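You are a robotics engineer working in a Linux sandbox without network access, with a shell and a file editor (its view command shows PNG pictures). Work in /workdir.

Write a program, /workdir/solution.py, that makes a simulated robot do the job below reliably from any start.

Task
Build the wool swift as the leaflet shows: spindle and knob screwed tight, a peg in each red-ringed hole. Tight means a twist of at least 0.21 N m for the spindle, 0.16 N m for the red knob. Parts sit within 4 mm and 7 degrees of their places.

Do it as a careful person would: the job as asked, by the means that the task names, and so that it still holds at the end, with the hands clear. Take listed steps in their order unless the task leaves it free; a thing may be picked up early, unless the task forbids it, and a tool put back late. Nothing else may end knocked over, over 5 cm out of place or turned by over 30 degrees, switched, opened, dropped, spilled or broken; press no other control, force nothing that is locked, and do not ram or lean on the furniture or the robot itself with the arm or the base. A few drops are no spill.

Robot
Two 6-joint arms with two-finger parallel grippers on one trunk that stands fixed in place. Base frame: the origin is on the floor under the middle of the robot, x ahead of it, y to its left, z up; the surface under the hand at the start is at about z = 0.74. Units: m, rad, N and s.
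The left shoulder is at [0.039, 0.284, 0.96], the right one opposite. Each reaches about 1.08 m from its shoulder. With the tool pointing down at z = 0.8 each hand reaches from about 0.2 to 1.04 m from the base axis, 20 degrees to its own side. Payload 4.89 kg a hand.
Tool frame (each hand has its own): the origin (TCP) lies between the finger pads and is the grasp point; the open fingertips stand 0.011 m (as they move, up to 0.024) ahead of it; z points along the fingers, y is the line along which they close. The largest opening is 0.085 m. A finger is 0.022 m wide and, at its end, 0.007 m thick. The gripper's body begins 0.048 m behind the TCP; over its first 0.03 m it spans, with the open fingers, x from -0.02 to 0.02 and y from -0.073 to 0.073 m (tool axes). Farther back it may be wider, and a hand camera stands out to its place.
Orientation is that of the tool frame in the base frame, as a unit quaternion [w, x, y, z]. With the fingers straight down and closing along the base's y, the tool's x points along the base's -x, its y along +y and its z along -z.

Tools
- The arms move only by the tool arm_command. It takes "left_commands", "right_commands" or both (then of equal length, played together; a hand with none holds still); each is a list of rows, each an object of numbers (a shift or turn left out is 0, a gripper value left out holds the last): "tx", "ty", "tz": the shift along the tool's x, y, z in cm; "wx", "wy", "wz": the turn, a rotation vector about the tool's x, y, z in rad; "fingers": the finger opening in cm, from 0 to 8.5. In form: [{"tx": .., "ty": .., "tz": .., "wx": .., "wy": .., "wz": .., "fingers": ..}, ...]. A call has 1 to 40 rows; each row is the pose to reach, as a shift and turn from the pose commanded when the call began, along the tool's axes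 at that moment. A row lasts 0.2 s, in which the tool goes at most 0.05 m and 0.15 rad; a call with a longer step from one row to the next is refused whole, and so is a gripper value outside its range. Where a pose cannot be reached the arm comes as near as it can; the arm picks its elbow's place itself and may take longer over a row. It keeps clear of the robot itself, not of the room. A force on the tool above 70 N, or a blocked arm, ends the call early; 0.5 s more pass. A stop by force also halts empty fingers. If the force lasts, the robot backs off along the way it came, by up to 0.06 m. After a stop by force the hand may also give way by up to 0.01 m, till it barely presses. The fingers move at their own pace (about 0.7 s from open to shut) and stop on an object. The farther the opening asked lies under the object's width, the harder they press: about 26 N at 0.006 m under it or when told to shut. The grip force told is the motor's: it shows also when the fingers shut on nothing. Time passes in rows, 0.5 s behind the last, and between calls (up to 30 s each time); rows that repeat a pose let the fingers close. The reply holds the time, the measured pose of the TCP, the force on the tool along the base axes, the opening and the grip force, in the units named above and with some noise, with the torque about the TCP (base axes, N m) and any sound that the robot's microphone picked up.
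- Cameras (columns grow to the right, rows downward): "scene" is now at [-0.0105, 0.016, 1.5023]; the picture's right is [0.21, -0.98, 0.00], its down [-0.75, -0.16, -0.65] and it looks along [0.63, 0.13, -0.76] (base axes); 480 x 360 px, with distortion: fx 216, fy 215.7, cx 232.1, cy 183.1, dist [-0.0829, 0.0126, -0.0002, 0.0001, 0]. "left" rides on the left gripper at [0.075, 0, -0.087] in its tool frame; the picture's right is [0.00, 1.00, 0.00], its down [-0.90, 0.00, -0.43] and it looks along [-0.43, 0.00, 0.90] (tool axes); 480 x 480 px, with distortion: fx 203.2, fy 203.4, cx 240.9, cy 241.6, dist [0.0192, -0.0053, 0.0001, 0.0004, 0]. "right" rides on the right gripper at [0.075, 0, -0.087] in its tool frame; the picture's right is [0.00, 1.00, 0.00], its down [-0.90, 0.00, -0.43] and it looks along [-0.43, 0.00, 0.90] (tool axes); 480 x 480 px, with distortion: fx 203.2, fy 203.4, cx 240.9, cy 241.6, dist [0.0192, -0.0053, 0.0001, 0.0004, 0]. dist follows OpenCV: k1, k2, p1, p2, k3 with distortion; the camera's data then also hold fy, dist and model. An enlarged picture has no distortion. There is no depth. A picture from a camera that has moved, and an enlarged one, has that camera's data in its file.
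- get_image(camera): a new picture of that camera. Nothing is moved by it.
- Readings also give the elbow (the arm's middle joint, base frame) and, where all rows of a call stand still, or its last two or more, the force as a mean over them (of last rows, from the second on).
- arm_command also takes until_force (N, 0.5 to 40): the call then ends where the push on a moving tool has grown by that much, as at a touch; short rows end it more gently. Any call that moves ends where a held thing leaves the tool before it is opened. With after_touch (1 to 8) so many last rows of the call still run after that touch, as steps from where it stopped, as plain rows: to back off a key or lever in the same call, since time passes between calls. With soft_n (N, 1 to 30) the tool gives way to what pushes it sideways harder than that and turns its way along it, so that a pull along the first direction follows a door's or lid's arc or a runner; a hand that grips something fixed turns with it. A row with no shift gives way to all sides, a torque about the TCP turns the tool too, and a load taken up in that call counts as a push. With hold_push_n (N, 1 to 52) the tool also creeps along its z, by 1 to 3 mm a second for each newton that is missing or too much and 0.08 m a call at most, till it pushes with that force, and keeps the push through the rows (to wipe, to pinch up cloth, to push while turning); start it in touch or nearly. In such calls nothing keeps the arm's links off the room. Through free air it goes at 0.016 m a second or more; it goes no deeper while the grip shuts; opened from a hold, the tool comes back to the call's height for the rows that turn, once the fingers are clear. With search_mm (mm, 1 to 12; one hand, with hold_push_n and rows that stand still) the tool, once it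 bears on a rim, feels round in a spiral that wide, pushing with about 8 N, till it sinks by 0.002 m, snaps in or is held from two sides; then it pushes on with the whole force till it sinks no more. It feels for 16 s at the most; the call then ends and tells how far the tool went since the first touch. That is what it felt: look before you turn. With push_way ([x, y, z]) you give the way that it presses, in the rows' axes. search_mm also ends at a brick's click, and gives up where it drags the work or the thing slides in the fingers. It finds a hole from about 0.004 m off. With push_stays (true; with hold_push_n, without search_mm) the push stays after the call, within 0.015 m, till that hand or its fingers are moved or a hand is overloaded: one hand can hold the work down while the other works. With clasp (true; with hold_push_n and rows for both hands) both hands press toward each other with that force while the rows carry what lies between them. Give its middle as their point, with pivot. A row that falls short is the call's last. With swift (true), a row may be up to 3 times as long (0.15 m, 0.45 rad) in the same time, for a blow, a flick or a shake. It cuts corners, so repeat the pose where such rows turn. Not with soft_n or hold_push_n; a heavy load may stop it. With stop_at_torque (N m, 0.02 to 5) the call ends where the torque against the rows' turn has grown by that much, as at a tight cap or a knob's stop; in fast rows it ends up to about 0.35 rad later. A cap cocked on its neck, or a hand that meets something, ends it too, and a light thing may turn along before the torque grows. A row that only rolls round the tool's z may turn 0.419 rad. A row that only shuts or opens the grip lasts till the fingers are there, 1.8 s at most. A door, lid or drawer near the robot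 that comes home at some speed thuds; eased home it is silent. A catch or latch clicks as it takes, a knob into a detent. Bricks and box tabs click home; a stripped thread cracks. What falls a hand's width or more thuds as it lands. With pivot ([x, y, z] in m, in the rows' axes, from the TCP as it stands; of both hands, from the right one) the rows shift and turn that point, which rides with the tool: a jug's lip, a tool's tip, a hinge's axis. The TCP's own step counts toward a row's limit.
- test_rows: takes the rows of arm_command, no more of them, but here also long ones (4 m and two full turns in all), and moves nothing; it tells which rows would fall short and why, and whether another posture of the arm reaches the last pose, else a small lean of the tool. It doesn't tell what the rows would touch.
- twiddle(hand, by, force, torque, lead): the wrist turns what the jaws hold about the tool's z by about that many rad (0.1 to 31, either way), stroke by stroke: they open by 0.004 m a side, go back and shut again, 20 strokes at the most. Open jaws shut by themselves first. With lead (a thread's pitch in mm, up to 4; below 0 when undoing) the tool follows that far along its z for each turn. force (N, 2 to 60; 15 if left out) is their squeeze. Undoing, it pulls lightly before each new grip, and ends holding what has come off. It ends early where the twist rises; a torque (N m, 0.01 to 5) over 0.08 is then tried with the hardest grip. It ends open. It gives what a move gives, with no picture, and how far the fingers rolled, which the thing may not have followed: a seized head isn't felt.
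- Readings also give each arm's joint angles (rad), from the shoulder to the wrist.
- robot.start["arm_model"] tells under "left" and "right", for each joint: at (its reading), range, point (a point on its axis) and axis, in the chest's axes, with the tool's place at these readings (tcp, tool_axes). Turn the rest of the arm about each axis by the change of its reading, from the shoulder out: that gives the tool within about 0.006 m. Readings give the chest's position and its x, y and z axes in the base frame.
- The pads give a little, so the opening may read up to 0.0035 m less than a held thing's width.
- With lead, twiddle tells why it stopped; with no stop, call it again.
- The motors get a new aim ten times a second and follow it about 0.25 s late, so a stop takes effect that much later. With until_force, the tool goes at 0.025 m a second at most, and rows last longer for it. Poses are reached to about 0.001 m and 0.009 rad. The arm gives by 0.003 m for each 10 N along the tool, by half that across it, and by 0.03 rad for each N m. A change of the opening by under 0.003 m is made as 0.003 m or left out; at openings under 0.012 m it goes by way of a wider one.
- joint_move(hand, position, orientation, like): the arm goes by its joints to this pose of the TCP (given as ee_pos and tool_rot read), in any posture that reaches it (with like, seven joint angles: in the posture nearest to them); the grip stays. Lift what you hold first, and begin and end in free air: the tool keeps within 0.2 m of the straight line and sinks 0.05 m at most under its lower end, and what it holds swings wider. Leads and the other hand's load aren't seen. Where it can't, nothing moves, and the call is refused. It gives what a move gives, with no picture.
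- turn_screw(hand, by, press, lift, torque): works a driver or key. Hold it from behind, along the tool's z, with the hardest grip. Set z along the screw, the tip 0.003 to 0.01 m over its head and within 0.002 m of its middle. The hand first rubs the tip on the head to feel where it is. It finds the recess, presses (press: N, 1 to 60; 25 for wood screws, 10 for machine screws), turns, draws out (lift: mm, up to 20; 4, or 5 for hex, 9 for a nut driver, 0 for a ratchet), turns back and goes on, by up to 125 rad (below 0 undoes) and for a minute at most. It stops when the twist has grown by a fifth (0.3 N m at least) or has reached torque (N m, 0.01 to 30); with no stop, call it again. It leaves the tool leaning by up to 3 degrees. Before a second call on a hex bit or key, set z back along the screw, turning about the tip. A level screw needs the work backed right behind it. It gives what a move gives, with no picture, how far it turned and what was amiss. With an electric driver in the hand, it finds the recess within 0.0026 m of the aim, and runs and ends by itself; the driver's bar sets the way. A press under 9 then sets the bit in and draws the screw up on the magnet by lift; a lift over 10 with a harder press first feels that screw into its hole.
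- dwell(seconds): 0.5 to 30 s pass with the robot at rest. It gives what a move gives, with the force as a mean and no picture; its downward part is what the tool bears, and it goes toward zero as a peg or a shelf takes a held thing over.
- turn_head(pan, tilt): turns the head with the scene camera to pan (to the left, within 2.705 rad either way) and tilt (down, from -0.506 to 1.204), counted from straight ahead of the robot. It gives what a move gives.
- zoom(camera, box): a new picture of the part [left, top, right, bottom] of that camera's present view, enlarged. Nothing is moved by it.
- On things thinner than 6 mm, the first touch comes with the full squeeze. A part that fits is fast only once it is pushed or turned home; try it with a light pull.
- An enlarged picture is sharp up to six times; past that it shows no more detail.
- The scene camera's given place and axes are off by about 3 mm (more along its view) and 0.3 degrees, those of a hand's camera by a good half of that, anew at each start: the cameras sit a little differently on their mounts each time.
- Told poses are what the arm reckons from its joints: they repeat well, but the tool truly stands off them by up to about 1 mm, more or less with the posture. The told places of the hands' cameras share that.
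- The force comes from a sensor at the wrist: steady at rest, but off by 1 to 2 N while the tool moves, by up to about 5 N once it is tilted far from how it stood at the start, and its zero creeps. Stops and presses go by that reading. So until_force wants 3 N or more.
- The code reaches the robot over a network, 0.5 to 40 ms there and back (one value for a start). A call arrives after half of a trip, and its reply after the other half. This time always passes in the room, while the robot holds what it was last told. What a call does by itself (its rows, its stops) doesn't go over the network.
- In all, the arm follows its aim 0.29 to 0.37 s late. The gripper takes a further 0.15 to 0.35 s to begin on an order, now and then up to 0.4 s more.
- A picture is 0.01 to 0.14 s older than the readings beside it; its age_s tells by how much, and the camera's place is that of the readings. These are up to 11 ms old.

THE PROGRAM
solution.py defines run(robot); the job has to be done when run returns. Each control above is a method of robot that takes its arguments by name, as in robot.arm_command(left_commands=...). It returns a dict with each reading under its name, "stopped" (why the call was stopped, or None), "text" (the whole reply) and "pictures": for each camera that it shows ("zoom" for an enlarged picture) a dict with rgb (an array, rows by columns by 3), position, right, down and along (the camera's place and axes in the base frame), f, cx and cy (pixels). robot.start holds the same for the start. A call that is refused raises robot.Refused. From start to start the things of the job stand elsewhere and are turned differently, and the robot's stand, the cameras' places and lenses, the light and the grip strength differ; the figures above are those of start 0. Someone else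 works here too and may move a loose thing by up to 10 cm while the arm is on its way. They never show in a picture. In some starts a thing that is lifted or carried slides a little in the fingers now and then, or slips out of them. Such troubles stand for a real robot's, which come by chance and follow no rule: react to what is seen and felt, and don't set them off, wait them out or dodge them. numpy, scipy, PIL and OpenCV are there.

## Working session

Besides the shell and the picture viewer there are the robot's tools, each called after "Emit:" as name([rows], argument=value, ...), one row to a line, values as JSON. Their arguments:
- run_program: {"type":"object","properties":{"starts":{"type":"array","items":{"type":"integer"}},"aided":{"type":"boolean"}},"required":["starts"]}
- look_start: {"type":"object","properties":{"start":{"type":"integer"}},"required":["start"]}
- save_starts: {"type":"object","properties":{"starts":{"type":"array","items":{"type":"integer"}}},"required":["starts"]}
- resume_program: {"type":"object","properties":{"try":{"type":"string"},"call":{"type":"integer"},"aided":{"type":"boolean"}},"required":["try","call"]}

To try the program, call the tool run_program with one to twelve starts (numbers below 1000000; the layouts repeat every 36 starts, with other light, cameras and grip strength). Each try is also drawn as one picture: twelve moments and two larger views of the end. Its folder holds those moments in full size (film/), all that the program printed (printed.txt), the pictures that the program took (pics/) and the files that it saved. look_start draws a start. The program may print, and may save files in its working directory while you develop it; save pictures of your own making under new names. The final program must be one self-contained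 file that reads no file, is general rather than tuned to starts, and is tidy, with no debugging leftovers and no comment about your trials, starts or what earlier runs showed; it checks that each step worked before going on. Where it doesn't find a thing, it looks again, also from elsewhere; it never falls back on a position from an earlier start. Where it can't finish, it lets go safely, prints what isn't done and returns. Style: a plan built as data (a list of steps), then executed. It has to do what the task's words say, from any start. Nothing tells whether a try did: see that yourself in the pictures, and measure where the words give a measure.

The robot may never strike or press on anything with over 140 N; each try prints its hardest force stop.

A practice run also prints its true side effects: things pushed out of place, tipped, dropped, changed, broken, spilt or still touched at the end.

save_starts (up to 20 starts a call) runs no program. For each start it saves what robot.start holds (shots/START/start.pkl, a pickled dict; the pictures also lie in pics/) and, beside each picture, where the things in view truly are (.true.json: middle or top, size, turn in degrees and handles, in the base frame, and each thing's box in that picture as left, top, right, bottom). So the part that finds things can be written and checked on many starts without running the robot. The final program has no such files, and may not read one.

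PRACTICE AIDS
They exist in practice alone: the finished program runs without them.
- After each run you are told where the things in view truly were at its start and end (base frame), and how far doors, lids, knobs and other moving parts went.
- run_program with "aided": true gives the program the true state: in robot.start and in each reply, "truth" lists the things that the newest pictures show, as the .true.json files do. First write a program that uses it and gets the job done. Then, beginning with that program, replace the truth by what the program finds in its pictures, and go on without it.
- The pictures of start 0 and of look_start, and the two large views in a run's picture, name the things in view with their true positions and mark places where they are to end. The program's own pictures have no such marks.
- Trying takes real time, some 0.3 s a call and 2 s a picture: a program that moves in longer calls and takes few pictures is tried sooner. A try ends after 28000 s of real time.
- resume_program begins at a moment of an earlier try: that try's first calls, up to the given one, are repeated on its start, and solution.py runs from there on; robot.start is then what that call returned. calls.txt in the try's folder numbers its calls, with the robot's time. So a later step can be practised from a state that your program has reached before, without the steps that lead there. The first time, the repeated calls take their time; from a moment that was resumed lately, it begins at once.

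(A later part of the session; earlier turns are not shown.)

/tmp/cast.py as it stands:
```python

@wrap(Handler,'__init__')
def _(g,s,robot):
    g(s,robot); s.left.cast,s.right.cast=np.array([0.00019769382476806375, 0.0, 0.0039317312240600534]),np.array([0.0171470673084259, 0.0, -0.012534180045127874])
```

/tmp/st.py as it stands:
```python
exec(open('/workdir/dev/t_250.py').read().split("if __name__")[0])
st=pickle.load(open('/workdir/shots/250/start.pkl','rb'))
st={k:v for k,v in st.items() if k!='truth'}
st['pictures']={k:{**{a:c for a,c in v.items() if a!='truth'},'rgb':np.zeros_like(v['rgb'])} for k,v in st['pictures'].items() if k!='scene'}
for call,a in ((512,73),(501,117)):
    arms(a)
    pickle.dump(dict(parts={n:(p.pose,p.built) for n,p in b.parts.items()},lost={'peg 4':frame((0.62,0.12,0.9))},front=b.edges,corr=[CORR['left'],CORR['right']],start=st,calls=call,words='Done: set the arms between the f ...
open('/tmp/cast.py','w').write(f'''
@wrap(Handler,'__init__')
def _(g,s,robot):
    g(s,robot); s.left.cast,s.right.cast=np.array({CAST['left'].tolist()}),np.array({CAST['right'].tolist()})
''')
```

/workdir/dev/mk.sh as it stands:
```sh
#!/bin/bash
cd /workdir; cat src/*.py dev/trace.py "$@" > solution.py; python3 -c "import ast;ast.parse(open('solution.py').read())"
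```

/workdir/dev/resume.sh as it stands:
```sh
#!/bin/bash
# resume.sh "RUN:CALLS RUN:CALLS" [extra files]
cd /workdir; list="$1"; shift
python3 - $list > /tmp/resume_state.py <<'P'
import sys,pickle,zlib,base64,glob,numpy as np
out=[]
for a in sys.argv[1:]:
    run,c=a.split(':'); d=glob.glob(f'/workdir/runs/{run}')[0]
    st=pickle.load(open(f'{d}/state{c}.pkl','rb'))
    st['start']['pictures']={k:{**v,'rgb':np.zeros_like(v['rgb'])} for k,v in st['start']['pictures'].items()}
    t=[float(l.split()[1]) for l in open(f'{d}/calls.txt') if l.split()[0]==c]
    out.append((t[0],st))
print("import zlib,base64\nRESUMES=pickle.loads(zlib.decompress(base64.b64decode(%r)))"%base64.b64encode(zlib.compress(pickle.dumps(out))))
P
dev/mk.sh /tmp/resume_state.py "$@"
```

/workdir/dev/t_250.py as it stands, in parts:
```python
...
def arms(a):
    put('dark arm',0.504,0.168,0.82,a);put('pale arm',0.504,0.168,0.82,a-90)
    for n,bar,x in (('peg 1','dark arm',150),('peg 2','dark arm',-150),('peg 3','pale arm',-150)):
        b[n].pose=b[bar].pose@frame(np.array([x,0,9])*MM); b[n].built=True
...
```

```bash
cd /workdir && head -60 runs/073_start250/log.txt | cut -c1-210
```

```text
[501 0s] >> Looking for the peg 4. 
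[508 1648s]   spot peg 4 p1-4 9s [ 0.788 -0.092  0.773] err(64.1 -101.5 41.5) tilt69; [ 0.791 -0.035  0.773] err(76.9 -70.6 43.2) tilt69; 
[508 1648s]   plan peg 4 l w19/35 lean24 yaw-83 [ 0.788 -0.092  0.773] 
[511 1664s]   track ov005 peg 4 NO 0.33/87 (-4.8 -6.3 -0.0) (-5.7) err(64.1 -101.5 41.5) tilt69 colour 0.67
[511 1664s]   loose peg 4 False 0.32 tilt 28 err(64.1 -101.5 41.5) tilt69
[511 1664s] >> Trouble: the peg 4 is not seen where it was expected. 
[511 1664s]   plan peg 4 r w19/35 lean0 yaw-52 [ 0.791 -0.035  0.773] 
[515 1680s]   track ov006 peg 4 NO 0.32/95 (0.1 -2.9 0.0) (0.0) err(76.9 -70.6 43.2) tilt69 colour 1.00
[515 1680s]   loose peg 4 False 0.36 tilt 22 err(76.9 -70.6 43.2) tilt69
[515 1680s] >> Trouble: the peg 4 is not seen where it was expected. 
[515 1680s]   plan peg 4 l w14/30 lean53 yaw81 [ 0.714 -0.008  0.778] 
[518 1694s]   track ov007 peg 4 NO 0.48/95 (3.5 1.4 -0.1) (-1.7) err(-3.0 -0.7 5.6) tilt69 colour 1.00
[518 1694s]   loose peg 4 True 0.86 tilt 68 err(1.4 -0.4 0.6) tilt69
[518 1694s]   plan peg 4 l w14/30 lean24 yaw-99 [0.729 0.056 0.75 ] 
[521 1708s]   feel l 4 free (-0.2 -0.1 0.0) F [ 2  0 -1]
[522 1708s]   track ov008 peg 4 OK 0.90/96 (-0.8 0.2 0.0) (-0.1) err(0.6 -0.2 0.6) tilt69 
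[523 1710s]   shut l (13.6) 44.3
[524 1712s] >> Trouble: no clear way for the left arm. 
[527 1721s]   grasp ov009 peg 4 0.95/52 (0.3 0.3 -0.3) (-0.0 0.7 0.0) err(0.2 -0.3 0.6)
[527 1721s]   track ov009 parts board OK 1.00/64 (0.4 -0.9 -0.1) (0.4) err(0.4 -0.9 0.0) yaw0.4 
[530 1726s]   settle 3 (0.2 -0.5 0.4) (-0.0 -0.2 -0.3)
[531 1729s]   feel l 4 hit (-0.5 -0.0 3.7) F [-1 -1  2]
[543 1750s]   track ov014 lower foot OK 0.83/142 (0.9 -0.2 0.2) (0.3) err(0.9 -0.2 0.0) yaw0.3 
[543 1750s]   plan peg 4 r w19/35 lean0 yaw15 [ 0.844 -0.033  0.765] 
[546 1763s]   track ov015 peg 4 OK 0.93/90 (0.0 -1.0 0.0) (0.0) err(-0.3 -0.0 1.3) 
[546 1763s]   plan peg 4 r w19/35 lean0 yaw15 [ 0.844 -0.034  0.765] 
[548 1768s]   feel r 4 free (0.7 -0.6 0.2) F [0 0 0]
[549 1768s]   track ov016 peg 4 OK 0.94/94 (-0.1 0.1 -0.3) (0.0) err(-0.4 0.0 1.3) 
[550 1770s]   shut r (18.8) 45.2
[551 1772s] >> Trouble: no clear way for the right arm. 
[554 1778s]   grasp ov017 peg 4 0.78/86 (-0.3 1.3 0.1) (-0.7 -0.2 0.0) err(0.4 -0.5 0.7) tilt1
[554 1778s]   track ov017 parts board OK 1.00/34 (-0.5 0.4 0.0) (-0.3) err(-0.1 -0.5 0.0) yaw0.1 
[556 1783s]   feel r 4 hit (0.0 -0.2 3.5) F [ 1  1 -1]
[568 1808s]   track ov022 lower foot OK 0.82/143 (0.1 -0.1 0.3) (0.0) err(1.0 -0.2 0.0) yaw0.3 
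[568 1808s]   plan peg 4 r w19/35 lean0 yaw15 [ 0.844 -0.033  0.764] 
[571 1820s]   track ov023 peg 4 OK 0.97/90 (-0.1 -0.2 0.1) (0.0) err(-0.1 -0.6 1.0) 
[571 1820s]   plan peg 4 r w19/35 lean0 yaw15 [ 0.844 -0.034  0.764] 
[573 1826s]   feel r 4 free (0.8 -0.7 0.1) F [0 0 0]
[574 1826s]   track ov024 peg 4 OK 0.97/94 (-0.5 -0.2 -0.2) (0.0) err(-0.6 -0.7 1.0) 
[575 1827s]   shut r (18.4) 44.7
[576 1829s] >> Trouble: no clear way for the right arm. 
[579 1836s]   grasp ov025 peg 4 0.79/86 (-0.5 0.9 0.0) (-0.5 0.1 -0.0) err(0.5 -0.6 -0.0) tilt1
[579 1836s]   track ov025 parts board OK 1.00/34 (-0.1 0.0 -0.0) (-0.0) err(-0.2 -0.5 0.0) yaw0.1 
[581 1840s]   feel r 4 hit (0.2 -0.2 3.4) F [0 0 1]
[593 1865s]   track ov030 lower foot OK 0.81/142 (-0.1 0.3 0.4) (0.1) err(0.9 0.0 0.0) yaw0.4 
[593 1865s]   plan peg 4 r w19/35 lean0 yaw-0 [ 0.844 -0.033  0.764] 
[596 1878s]   track ov031 peg 4 OK 0.93/92 (-0.4 0.1 0.1) (0.0) err(-0.5 -0.3 0.9) 
[596 1878s]   plan peg 4 r w19/35 lean0 yaw15 [ 0.843 -0.033  0.764] 
[598 1884s]   feel r 4 free (-0.1 -0.4 0.0) F [ 1 -1 -1]
[599 1884s]   track ov032 peg 4 OK 0.90/94 (0.2 0.1 -0.3) (0.0) err(-0.3 -0.2 0.9) 
[600 1885s]   shut r (18.4) 44.8
[601 1887s] >> Trouble: no clear way for the right arm. 
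[604 1894s]   grasp ov033 peg 4 0.82/86 (-0.1 0.6 0.0) (-0.3 -0.1 -0.0) err(0.7 -0.2 0.5)
[604 1894s]   track ov033 parts board OK 1.00/34 (0.0 0.1 0.0) (0.0) err(-0.1 -0.4 0.0) yaw0.1 
[606 1899s]   feel r 4 hit (-0.2 0.6 3.2) F [1 0 1]
[618 1923s]   track ov038 lower foot OK 0.90/141 (0.1 0.0 0.2) (-0.0) err(1.0 0.1 0.0) yaw0.5 
[618 1923s]   plan peg 4 r w19/35 lean0 yaw15 [ 0.844 -0.033  0.764] 
[621 1936s]   track ov039 peg 4 OK 0.97/90 (-0.3 -0.1 0.2) (0.0) err(0.3 -0.7 0.7) 
[621 1936s]   plan peg 4 r w19/35 lean0 yaw15 [ 0.843 -0.033  0.764] 
[623 1942s]   feel r 4 free (0.5 0.0 -0.2) F [ 1 -1  0]
```

```bash
cd /workdir && sed -i "s/put('pale arm',0.504,0.168,0.82,a-90)/put('pale arm',0.504,0.168,0.82,a+90)/; s/('peg 3','pale arm',-150)/('peg 3','pale arm',150)/" dev/t_250.py && python3 /tmp/st.py; bash dev/resume.sh "068_start250:512 068_start250:501" /tmp/cast.py
```

```text
left (-0.4 -0.2 -2.2) (0.14 -0.06 -0.02)
right (-0.8 2.1 -3.8) (0.08 -0.04 0.00)
```

Emit:
resume_program(try="068_start250", call=501, aided=true)

```text
start 250: the program ran to its end; ended at 1776 s after 53 calls; force stops 0; side effects: none; picture: runs/075_start250/film.png
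truly, at the start (base frame, m): lower foot middle [0.7, 0.212, 0.753], turned 69.0 degrees; upper foot middle [0.905, 0.3, 0.753], turned -125.0 degrees; wooden spacer middle [0.664, -0.095, 0.775], turned -90.0 degrees; bearing ring middle [0.634, -0.034, 0.768], turned -90.0 degrees; dark arm middle [0.768, 0.523, 0.749], turned 2.0 degrees; pale arm middle [0.765, 0.638, 0.749], turned 6.0 degrees; brass collar middle [0.584, -0.096, 0.768], turned -90.0 degrees; peg middle [0.844, -0.032, 0.798], turned -90.0 degrees; peg middle [0.844, -0.092, 0.798], turned -90.0 degrees; peg middle [0.789, -0.033, 0.798], turned -90.0 degrees; peg middle [0.789, -0.093, 0.798], turned -90.0 degrees; spindle middle [0.885, 0.1, 0.753], turned 93.0 degrees; red knob middle [0.729, -0.098, 0.776], turned -90.0 degrees; parts board middle [0.709, -0.063, 0.752], turned -90.0 degrees
truly, at the end (base frame, m): lower foot middle [0.504, 0.168, 0.753], turned 29.0 degrees; upper foot middle [0.504, 0.169, 0.753], turned 119.0 degrees; wooden spacer middle [0.504, 0.168, 0.791], turned -84.0 degrees; dark arm middle [0.505, 0.169, 0.82], turned 77.0 degrees; pale arm middle [0.505, 0.169, 0.82], turned -14.0 degrees; peg middle [0.65, 0.132, 0.863], turned -82.0 degrees; peg middle [0.359, 0.205, 0.863], turned -42.0 degrees; peg middle [0.47, 0.023, 0.863], turned -90.0 degrees; peg middle [0.539, 0.315, 0.863], turned -43.0 degrees; red knob middle [0.504, 0.168, 0.852], turned -107.0 degrees; sieve plate middle [0.61, -0.78, 0.752], turned -90.0 degrees; lavender basket middle [0.67, -0.695, 0.775], turned -90.0 degrees; spirit burner middle [0.615, -0.865, 0.762], turned -90.0 degrees
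2 troubles; [554 1776s] >> Done: move the hands clear. (wall 132 cpu 23)
```

Emit:
resume_program(try="068_start250", call=512, aided=true)

```text
start 250: the program ran to its end; ended at 2034 s after 125 calls; force stops 0; side effects: none; picture: runs/076_start250/film.png
truly, at the start (base frame, m): lower foot middle [0.7, 0.212, 0.753], turned 69.0 degrees; upper foot middle [0.905, 0.3, 0.753], turned -125.0 degrees; wooden spacer middle [0.664, -0.095, 0.775], turned -90.0 degrees; bearing ring middle [0.634, -0.034, 0.768], turned -90.0 degrees; dark arm middle [0.768, 0.523, 0.749], turned 2.0 degrees; pale arm middle [0.765, 0.638, 0.749], turned 6.0 degrees; brass collar middle [0.584, -0.096, 0.768], turned -90.0 degrees; peg middle [0.844, -0.032, 0.798], turned -90.0 degrees; peg middle [0.844, -0.092, 0.798], turned -90.0 degrees; peg middle [0.789, -0.033, 0.798], turned -90.0 degrees; peg middle [0.789, -0.093, 0.798], turned -90.0 degrees; spindle middle [0.885, 0.1, 0.753], turned 93.0 degrees; red knob middle [0.729, -0.098, 0.776], turned -90.0 degrees; parts board middle [0.709, -0.063, 0.752], turned -90.0 degrees
truly, at the end (base frame, m): lower foot middle [0.504, 0.168, 0.753], turned 29.0 degrees; upper foot middle [0.504, 0.169, 0.753], turned 119.0 degrees; dark arm middle [0.504, 0.168, 0.82], turned 74.0 degrees; pale arm middle [0.504, 0.168, 0.82], turned -16.0 degrees; peg middle [0.545, 0.312, 0.863], turned -38.0 degrees; peg middle [0.36, 0.209, 0.863], turned -42.0 degrees; peg middle [0.464, 0.023, 0.863], turned -95.0 degrees; peg middle [0.649, 0.127, 0.863], turned -139.0 degrees; red knob middle [0.504, 0.168, 0.852], turned -107.0 degrees; sieve plate middle [0.61, -0.78, 0.752], turned -90.0 degrees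; lavender basket middle [0.67, -0.695, 0.775], turned -90.0 degrees; spirit burner middle [0.615, -0.865, 0.762], turned -90.0 degrees
8 troubles; [637 2034s] >> Done: move the hands clear. (wall 368 cpu 142)
```

```bash
cd /workdir && cat src/*.py > solution.py; tail -32 runs/075_start250/log.txt | cut -c1-170; echo ======; grep -v "plan \|feel \|shut \|settle" runs/076_start250/log.txt | cut -c1-170
```

```text
[515 1680s]   track ov006 peg 4 NO 0.18/95 (-4.1 -9.3 0.0) (0.0) err(77.0 -70.4 43.2) tilt69 colour 1.00
[515 1680s]   loose peg 4 False 0.40 tilt 22 err(77.0 -70.4 43.2) tilt69
[515 1680s] >> Trouble: the peg 4 is not seen where it was expected. 
[515 1680s]   plan peg 4 l w14/30 lean53 yaw81 [ 0.714 -0.008  0.778] 
[518 1693s]   track ov007 peg 4 NO 0.69/107 (2.0 -11.6 0.0) (-0.5) err(-3.0 -0.7 5.6) tilt69 colour 1.00
[518 1693s]   loose peg 4 True 0.74 tilt 66 err(1.2 -0.5 2.0) tilt69
[518 1693s]   plan peg 4 l w19/35 lean12 yaw-99 [0.728 0.056 0.75 ] 
[521 1706s]   feel l 4 hit (0.1 0.4 -0.5) F [2 0 0]
[522 1706s]   track ov008 peg 4 OK 0.79/111 (-0.3 1.8 -0.0) (-0.5) err(1.7 -0.7 2.0) tilt69 
[523 1708s]   shut l (18.8) 44.9
[526 1721s]   grasp ov009 peg 4 0.67/98 0.72/99 0.71/98 (2.4 -2.0 1.0) (0.2 -0.9 -0.3) err(-1.9 -0.7 0.8) tilt3
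[526 1721s]   track ov009 pale arm OK 0.91/142 (0.3 -1.3 0.0) (1.3) err(0.3 -1.3 0.0) yaw0.3 
[529 1725s]   settle 3 (-0.3 0.4 0.4) (0.1 0.1 0.1)
[530 1728s]   feel l 4 free (0.5 0.1 -0.0) F [-1 -1  3]
[533 1731s]   track ov010 pale arm OK 0.93/110 (0.3 -0.0 -0.2) (0.0) err(0.6 -1.4 0.0) yaw0.3 
[533 1731s]   track ov010 peg 4 OK 1.00/63 (0.9 0.1 -0.1) (0.0) err(0.5 -1.1 0.5) 
[533 1731s] >> Done: put in peg 4. (wall 91 cpu 21)
[535 1735s]   track ov011 dark arm OK 1.00/141 (0.4 0.7 0.3) (-0.1) err(0.9 -0.7 0.0) yaw0.2 
[535 1735s]   swing (roll) left (-44.2)
[539 1744s]   feel l 4 free (0.2 -0.6 -0.7) F [ 2  0 -2]
[545 1758s]   track ov012 dark arm OK 0.97/94 (0.6 1.0 0.0) (2.5) err(0.4 -0.9 0.0) yaw-0.1 
[545 1758s] >> Done: check the arms' angle. (wall 121 cpu 22)
[547 1761s]   track ov013 dark arm OK 0.86/122 (0.1 -0.4 0.1) (0.0) err(0.5 -1.4 0.0) yaw-0.1 
[547 1761s]   track ov013 peg 1 OK 1.00/90 (0.3 0.2 0.2) (0.0) err(0.7 -1.1 0.5) 
[549 1764s]   track ov014 dark arm OK 0.87/120 (-0.1 0.7 -0.0) (-0.1) err(0.4 -0.7 0.0) yaw-0.1 
[549 1764s]   track ov014 peg 2 OK 1.00/90 (0.1 -0.4 0.2) (0.0) err(1.4 -1.2 0.5) 
[551 1767s]   track ov015 pale arm OK 1.00/102 (-0.1 0.2 -0.3) (0.0) err(0.3 -0.6 0.0) yaw-0.0 
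[551 1767s]   track ov015 peg 3 OK 0.79/91 (0.5 -0.1 -0.1) (0.0) err(1.3 -0.4 0.5) 
[553 1771s]   track ov016 pale arm OK 1.00/86 (-0.4 -0.3 0.3) (-0.0) err(-0.1 -0.9 0.0) yaw-0.0 
[553 1771s]   track ov016 peg 4 OK 0.99/91 (0.9 -0.3 0.1) (0.0) err(1.3 -0.5 0.5) 
[553 1771s] >> Done: check that all pegs stand. (wall 129 cpu 23)
[554 1776s] >> Done: move the hands clear. (wall 132 cpu 23)
======
[514 1667s]   track ov001 pale arm OK 1.00/89 (0.8 -0.7 0.4) (0.9) err(-0.2 -0.7 0.0) yaw-0.1 
[514 1667s]   track ov001 peg 4 NO 0.35/91 (-2.8 -3.5 0.0) (0.0) err(-73.1 100.7 101.5) tilt69 colour 0.62
[514 1667s] >> Trouble: the peg 4 does not sit in its place. 
[514 1667s] >> Looking for the peg 4. 
[520 1674s]   spot peg 4 p2-5 9s [0.419 0.4   0.748] err(-1.4 -0.4 -0.0) tilt89; [0.467 0.336 0.748] err(5.4 -9.3 -0.0) tilt89; 
[523 1704s]   track ov006 peg 4 OK 0.95/115 (1.8 -0.0 0.5) (0.1) err(0.4 -0.4 -0.0) tilt89 
[526 1721s]   track ov007 peg 4 OK 0.95/107 (-0.2 0.1 0.5) (-0.0) err(0.2 -0.3 -0.0) tilt89 
[531 1733s]   grasp ov008 peg 4 0.77/96 0.70/96 0.67/96 (2.2 -1.8 -1.7) (-0.0 1.3 -0.7) err(1.5 -1.0 1.5) tilt89
[536 1743s]   track ov009 peg 4 OK 0.86/112 (-0.1 0.5 0.5) (0.1) err(1.3 -1.1 -0.1) tilt89 
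[539 1748s]   track ov010 peg 4 OK 0.90/112 (0.2 0.8 0.5) (-0.0) err(1.5 -0.3 -0.1) tilt89 
[543 1759s]   grasp ov011 peg 4 0.97/96 (-0.6 0.2 0.2) (-0.2 -0.2 0.3) err(0.4 -0.6 0.5) tilt1
[543 1759s]   track ov011 pale arm OK 1.00/110 (-0.4 -0.1 0.1) (0.0) err(-0.6 -0.8 0.0) yaw-0.1 
[550 1770s]   track ov012 pale arm OK 0.98/84 (-0.4 0.1 -0.1) (0.3) err(0.0 -0.7 0.0) yaw0.3 
[550 1770s]   track ov012 peg 4 OK 0.98/56 (0.9 -0.4 -0.0) (0.0) err(1.3 -0.7 0.5) 
[550 1770s] >> Done: put in peg 4. (wall 113 cpu 41)
[552 1773s]   track ov013 dark arm OK 1.00/96 (1.2 0.0 0.0) (-0.0) err(1.2 -0.7 0.0) yaw0.3 
[552 1773s] >> Done: check the arms' angle. (wall 115 cpu 41)
[554 1776s]   track ov014 dark arm OK 0.89/124 (-0.1 0.1 0.1) (0.0) err(1.1 -0.6 0.0) yaw0.3 
[554 1776s]   track ov014 peg 1 NO 0.27/90 (-3.0 4.2 -0.0) (0.0) err(-102.4 184.8 0.5) colour 0.01
[554 1776s] >> Trouble: the peg 1 does not sit in its place. 
[556 1780s]   track ov015 dark arm OK 0.89/119 (0.1 0.2 -0.2) (-0.0) err(1.2 -0.5 0.0) yaw0.3 
[556 1780s]   track ov015 peg 2 OK 1.00/90 (0.1 -0.4 0.1) (0.0) err(0.7 -0.3 0.5) 
[558 1783s]   track ov016 pale arm OK 0.99/102 (-0.3 0.2 -0.3) (0.0) err(0.9 -0.3 0.0) yaw0.2 
[558 1783s]   track ov016 peg 3 OK 0.83/90 (0.5 -0.2 -0.1) (0.0) err(1.1 -0.7 0.5) 
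[560 1786s]   track ov017 pale arm OK 1.00/83 (-0.6 -0.5 0.4) (-0.0) err(0.4 -0.8 0.0) yaw0.2 
[560 1786s]   track ov017 peg 4 OK 0.96/91 (0.8 -0.4 0.0) (0.0) err(1.5 -1.0 0.5) 
[560 1786s] >> Trouble: out of place: peg 1. 
[571 1803s]   track ov022 lower foot OK 0.95/175 (0.4 0.7 0.5) (0.4) err(0.7 -0.1 0.0) yaw0.5 
[573 1806s]   track ov023 dark arm OK 0.97/121 (0.4 -0.8 -0.0) (-0.4) err(1.1 -0.9 0.0) yaw0.3 
[573 1806s]   track ov023 peg 1 NO 0.26/91 (-3.7 3.8 -0.1) (0.0) err(-102.4 184.5 0.5) colour 0.00
[573 1806s] >> Trouble: the peg 1 does not sit in its place. 
[573 1806s] >> Looking for the peg 1. 
[579 1813s]   spot peg 1 p24-27 7s [0.522 0.285 0.837] err(154.6 42.7 -25.0); [0.713 0.033 0.772] err(-4.6 -26.1 11.0) tilt69; 
[582 1826s]   track ov028 peg 1 NO 0.35/90 (-12.7 -11.3 0.1) (-2.9) err(154.6 42.7 -25.0) colour 0.00
[582 1826s]   loose peg 1 False 0.49 tilt 89 err(154.6 42.7 -25.0)
[582 1826s] >> Trouble: the peg 1 is not seen where it was expected. 
[586 1842s]   track ov029 peg 1 NO 0.50/111 (5.6 9.7 0.0) (-6.8) err(-4.6 -26.1 11.0) tilt69 colour 0.85
[586 1842s]   loose peg 1 False 0.40 tilt 89 err(-4.6 -26.1 11.0) tilt69
[586 1842s] >> Trouble: the peg 1 is not seen where it was expected. 
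[589 1870s]   track ov030 peg 1 NO 0.37/96 (5.8 -5.4 0.1) (0.3) err(81.8 -31.0 -25.0) colour 1.00
[589 1870s]   loose peg 1 False 0.50 tilt 89 err(81.8 -31.0 -25.0)
[589 1870s] >> Trouble: the peg 1 is not seen where it was expected. 
[593 1911s]   track ov031 peg 1 NO 0.18/115 (0.5 -4.9 -0.1) (0.6) err(-137.8 -25.9 11.0) tilt69 colour 0.82
[593 1911s]   loose peg 1 False 0.22 tilt 89 err(-137.8 -25.9 11.0) tilt69
[593 1911s] >> Trouble: the peg 1 is not seen where it was expected. 
[607 1935s]   spot peg 1 p32-39 15s [ 0.714 -0.017  0.778] err(-2.3 -9.9 5.8) tilt69; [ 0.714 -0.015  0.784] err(-1.9 -8.7 9.4) tilt69; 
[611 1978s]   track ov040 peg 1 NO 0.74/108 (2.0 -0.3 -0.2) (0.5) err(-2.3 -9.9 5.8) tilt69 colour 1.00
[611 1978s]   loose peg 1 True 0.55 tilt 68 err(1.0 -0.8 0.4) tilt69
[615 1990s]   track ov041 peg 1 OK 0.88/90 (-0.0 0.6 0.1) (-0.2) err(0.9 -0.2 0.4) tilt69 
[619 2001s]   grasp ov042 peg 1 0.75/51 0.75/51 0.78/58 (-0.0 -0.6 -0.0) (0.0 0.1 -0.0) err(0.6 -1.0 0.6) tilt1
[619 2001s]   track ov042 dark arm OK 0.87/172 (0.5 -0.1 -0.1) (0.1) err(1.6 -1.0 0.0) yaw0.4 
[626 2012s]   track ov043 dark arm OK 0.84/120 (0.2 0.1 -0.4) (0.1) err(1.8 -0.9 0.0) yaw0.5 
[626 2012s]   track ov043 peg 1 OK 1.00/43 (0.3 0.1 -0.0) (0.0) err(1.2 -0.2 0.5) 
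[626 2012s] >> Done: put in peg 1. (wall 355 cpu 141)
[626 2012s] >> Done: put in peg 2. (wall 355 cpu 141)
[626 2012s] >> Done: put in peg 3. (wall 355 cpu 141)
[626 2012s] >> Done: put in peg 4. (wall 355 cpu 141)
[628 2016s]   track ov044 dark arm OK 1.00/94 (-0.4 -0.0 -0.0) (-0.1) err(1.4 -0.9 0.0) yaw0.3 
[628 2016s] >> Done: check the arms' angle. (wall 357 cpu 141)
[630 2019s]   track ov045 dark arm OK 0.85/124 (-0.4 -0.3 0.1) (-0.0) err(1.0 -1.2 0.0) yaw0.3 
[630 2019s]   track ov045 peg 1 OK 1.00/91 (0.5 0.2 0.2) (0.0) err(1.0 -0.6 0.5) 
[632 2022s]   track ov046 dark arm OK 0.87/119 (0.1 0.6 -0.1) (-0.0) err(1.1 -0.6 0.0) yaw0.3 
[632 2022s]   track ov046 peg 2 OK 1.00/90 (0.3 -0.3 0.2) (0.0) err(0.8 -0.3 0.5) 
[634 2025s]   track ov047 pale arm OK 1.00/102 (-0.1 0.1 -0.2) (0.0) err(1.0 -0.5 0.0) yaw0.4 
[634 2025s]   track ov047 peg 3 OK 0.87/90 (0.5 -0.2 -0.0) (0.0) err(1.1 -1.2 0.5) 
[636 2028s]   track ov048 pale arm OK 1.00/85 (-0.6 -0.1 0.3) (-0.0) err(0.4 -0.6 0.0) yaw0.3 
[636 2028s]   track ov048 peg 4 OK 1.00/91 (0.8 -0.3 0.0) (0.0) err(0.6 -0.4 0.5) 
[636 2028s] >> Done: check that all pegs stand. (wall 366 cpu 142)
[637 2034s] >> Done: move the hands clear. (wall 368 cpu 142)
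```

```bash
cd /workdir && cat src/*.py > solution.py && cp solution.py dev/solution_v9.py && diff dev/solution_v8.py solution.py | grep -c '^[<>]'; python3 dev/lint.py | grep -v "unused local"; tail -42 solution.py
```

```text
80
unknown attributes ['Refused', 'start', 'x']
long lines 0 of 2296
PEGGING = (*(fitting(f"put in {name}", name, seat, in_any_order=True) for name, seat in PEG_SEATS.items()),
           Step("check the arms' angle", Builder.align, (ARM_SEAT,)))
PLAN = [
    Step("find the parts", Builder.survey),
    Step("make room for the swift", Builder.make_room, ("spindle",)),
    Step("lay the lower foot, notch up", Builder.found, ("lower foot",)),
    Step("check the cameras", Builder.calibrate, ("lower foot",)),
    fitting("lay the upper foot across it", "upper foot", Seat("lower foot", (0, 0, 0), 90, 13)),
    fitting("stand the spindle in the feet", "spindle", SPINDLE_SEAT),
    Step("screw the spindle tight", Builder.screw, ("spindle", SPINDLE_SEAT, SPINDLE_SCREWING)),
    fitting("slide on the wooden spacer", "spacer", Seat("lower foot", (0, 0, 38), 0, 71, 0, BASE)),
    fitting("slide on the bearing ring", "bearing ring", Seat("lower foot", (0, 0, 53.5), 0, 49, 0, BASE)),
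    fitting("slide on the dark arm, notch up", "dark arm", ARM_SEAT),
    fitting("lay the pale arm across it", "pale arm", Seat("dark arm", (0, 0, 0), 90, 31, 0, ("spindle",))),
    fitting("slide on the brass collar", "collar", Seat("pale arm", (0, 0, 13.5), 0, 22, 0, CROSS)),
    fitting("set the red knob on the spindle", "knob", KNOB_SEAT),
    Step("keep the arms off the feet's ends", Builder.align, (ARM_SEAT,)),
    Step("screw the knob tight", Builder.screw, ("knob", KNOB_SEAT, KNOB_SCREWING)),
    Step("set the arms between the feet", Builder.align, (ARM_SEAT,)),
    *PEGGING,
    Step("check that all pegs stand", Builder.inspect, (PEG_SEATS,), redo=PEGGING),
    Step("move the hands clear", Builder.withdraw),
]
TRIES = 10


def run(robot):
    """Carries out the plan. After a trouble the hands are freed and the step is tried again, if need be later."""
    builder, steps, failures = Builder(robot), list(PLAN), dict.fromkeys(PLAN, 0)
    while steps:
        step = steps[0]
        if succeeds(step.skill, builder, *step.arguments):
            print(f"Done: {steps.pop(0).words}.")
            continue
        failures[step] += 1
        if not builder.recover() or failures[step] == TRIES:
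            succeeds(builder.withdraw)
            print(f"Not done: {'; '.join(each.words for each in steps)}.")
            return
        if step.in_any_order and failures[step] > 1:
            steps.insert(sum(each.in_any_order for each in steps) - 1, steps.pop(0))
        steps[:0] = step.redo
```

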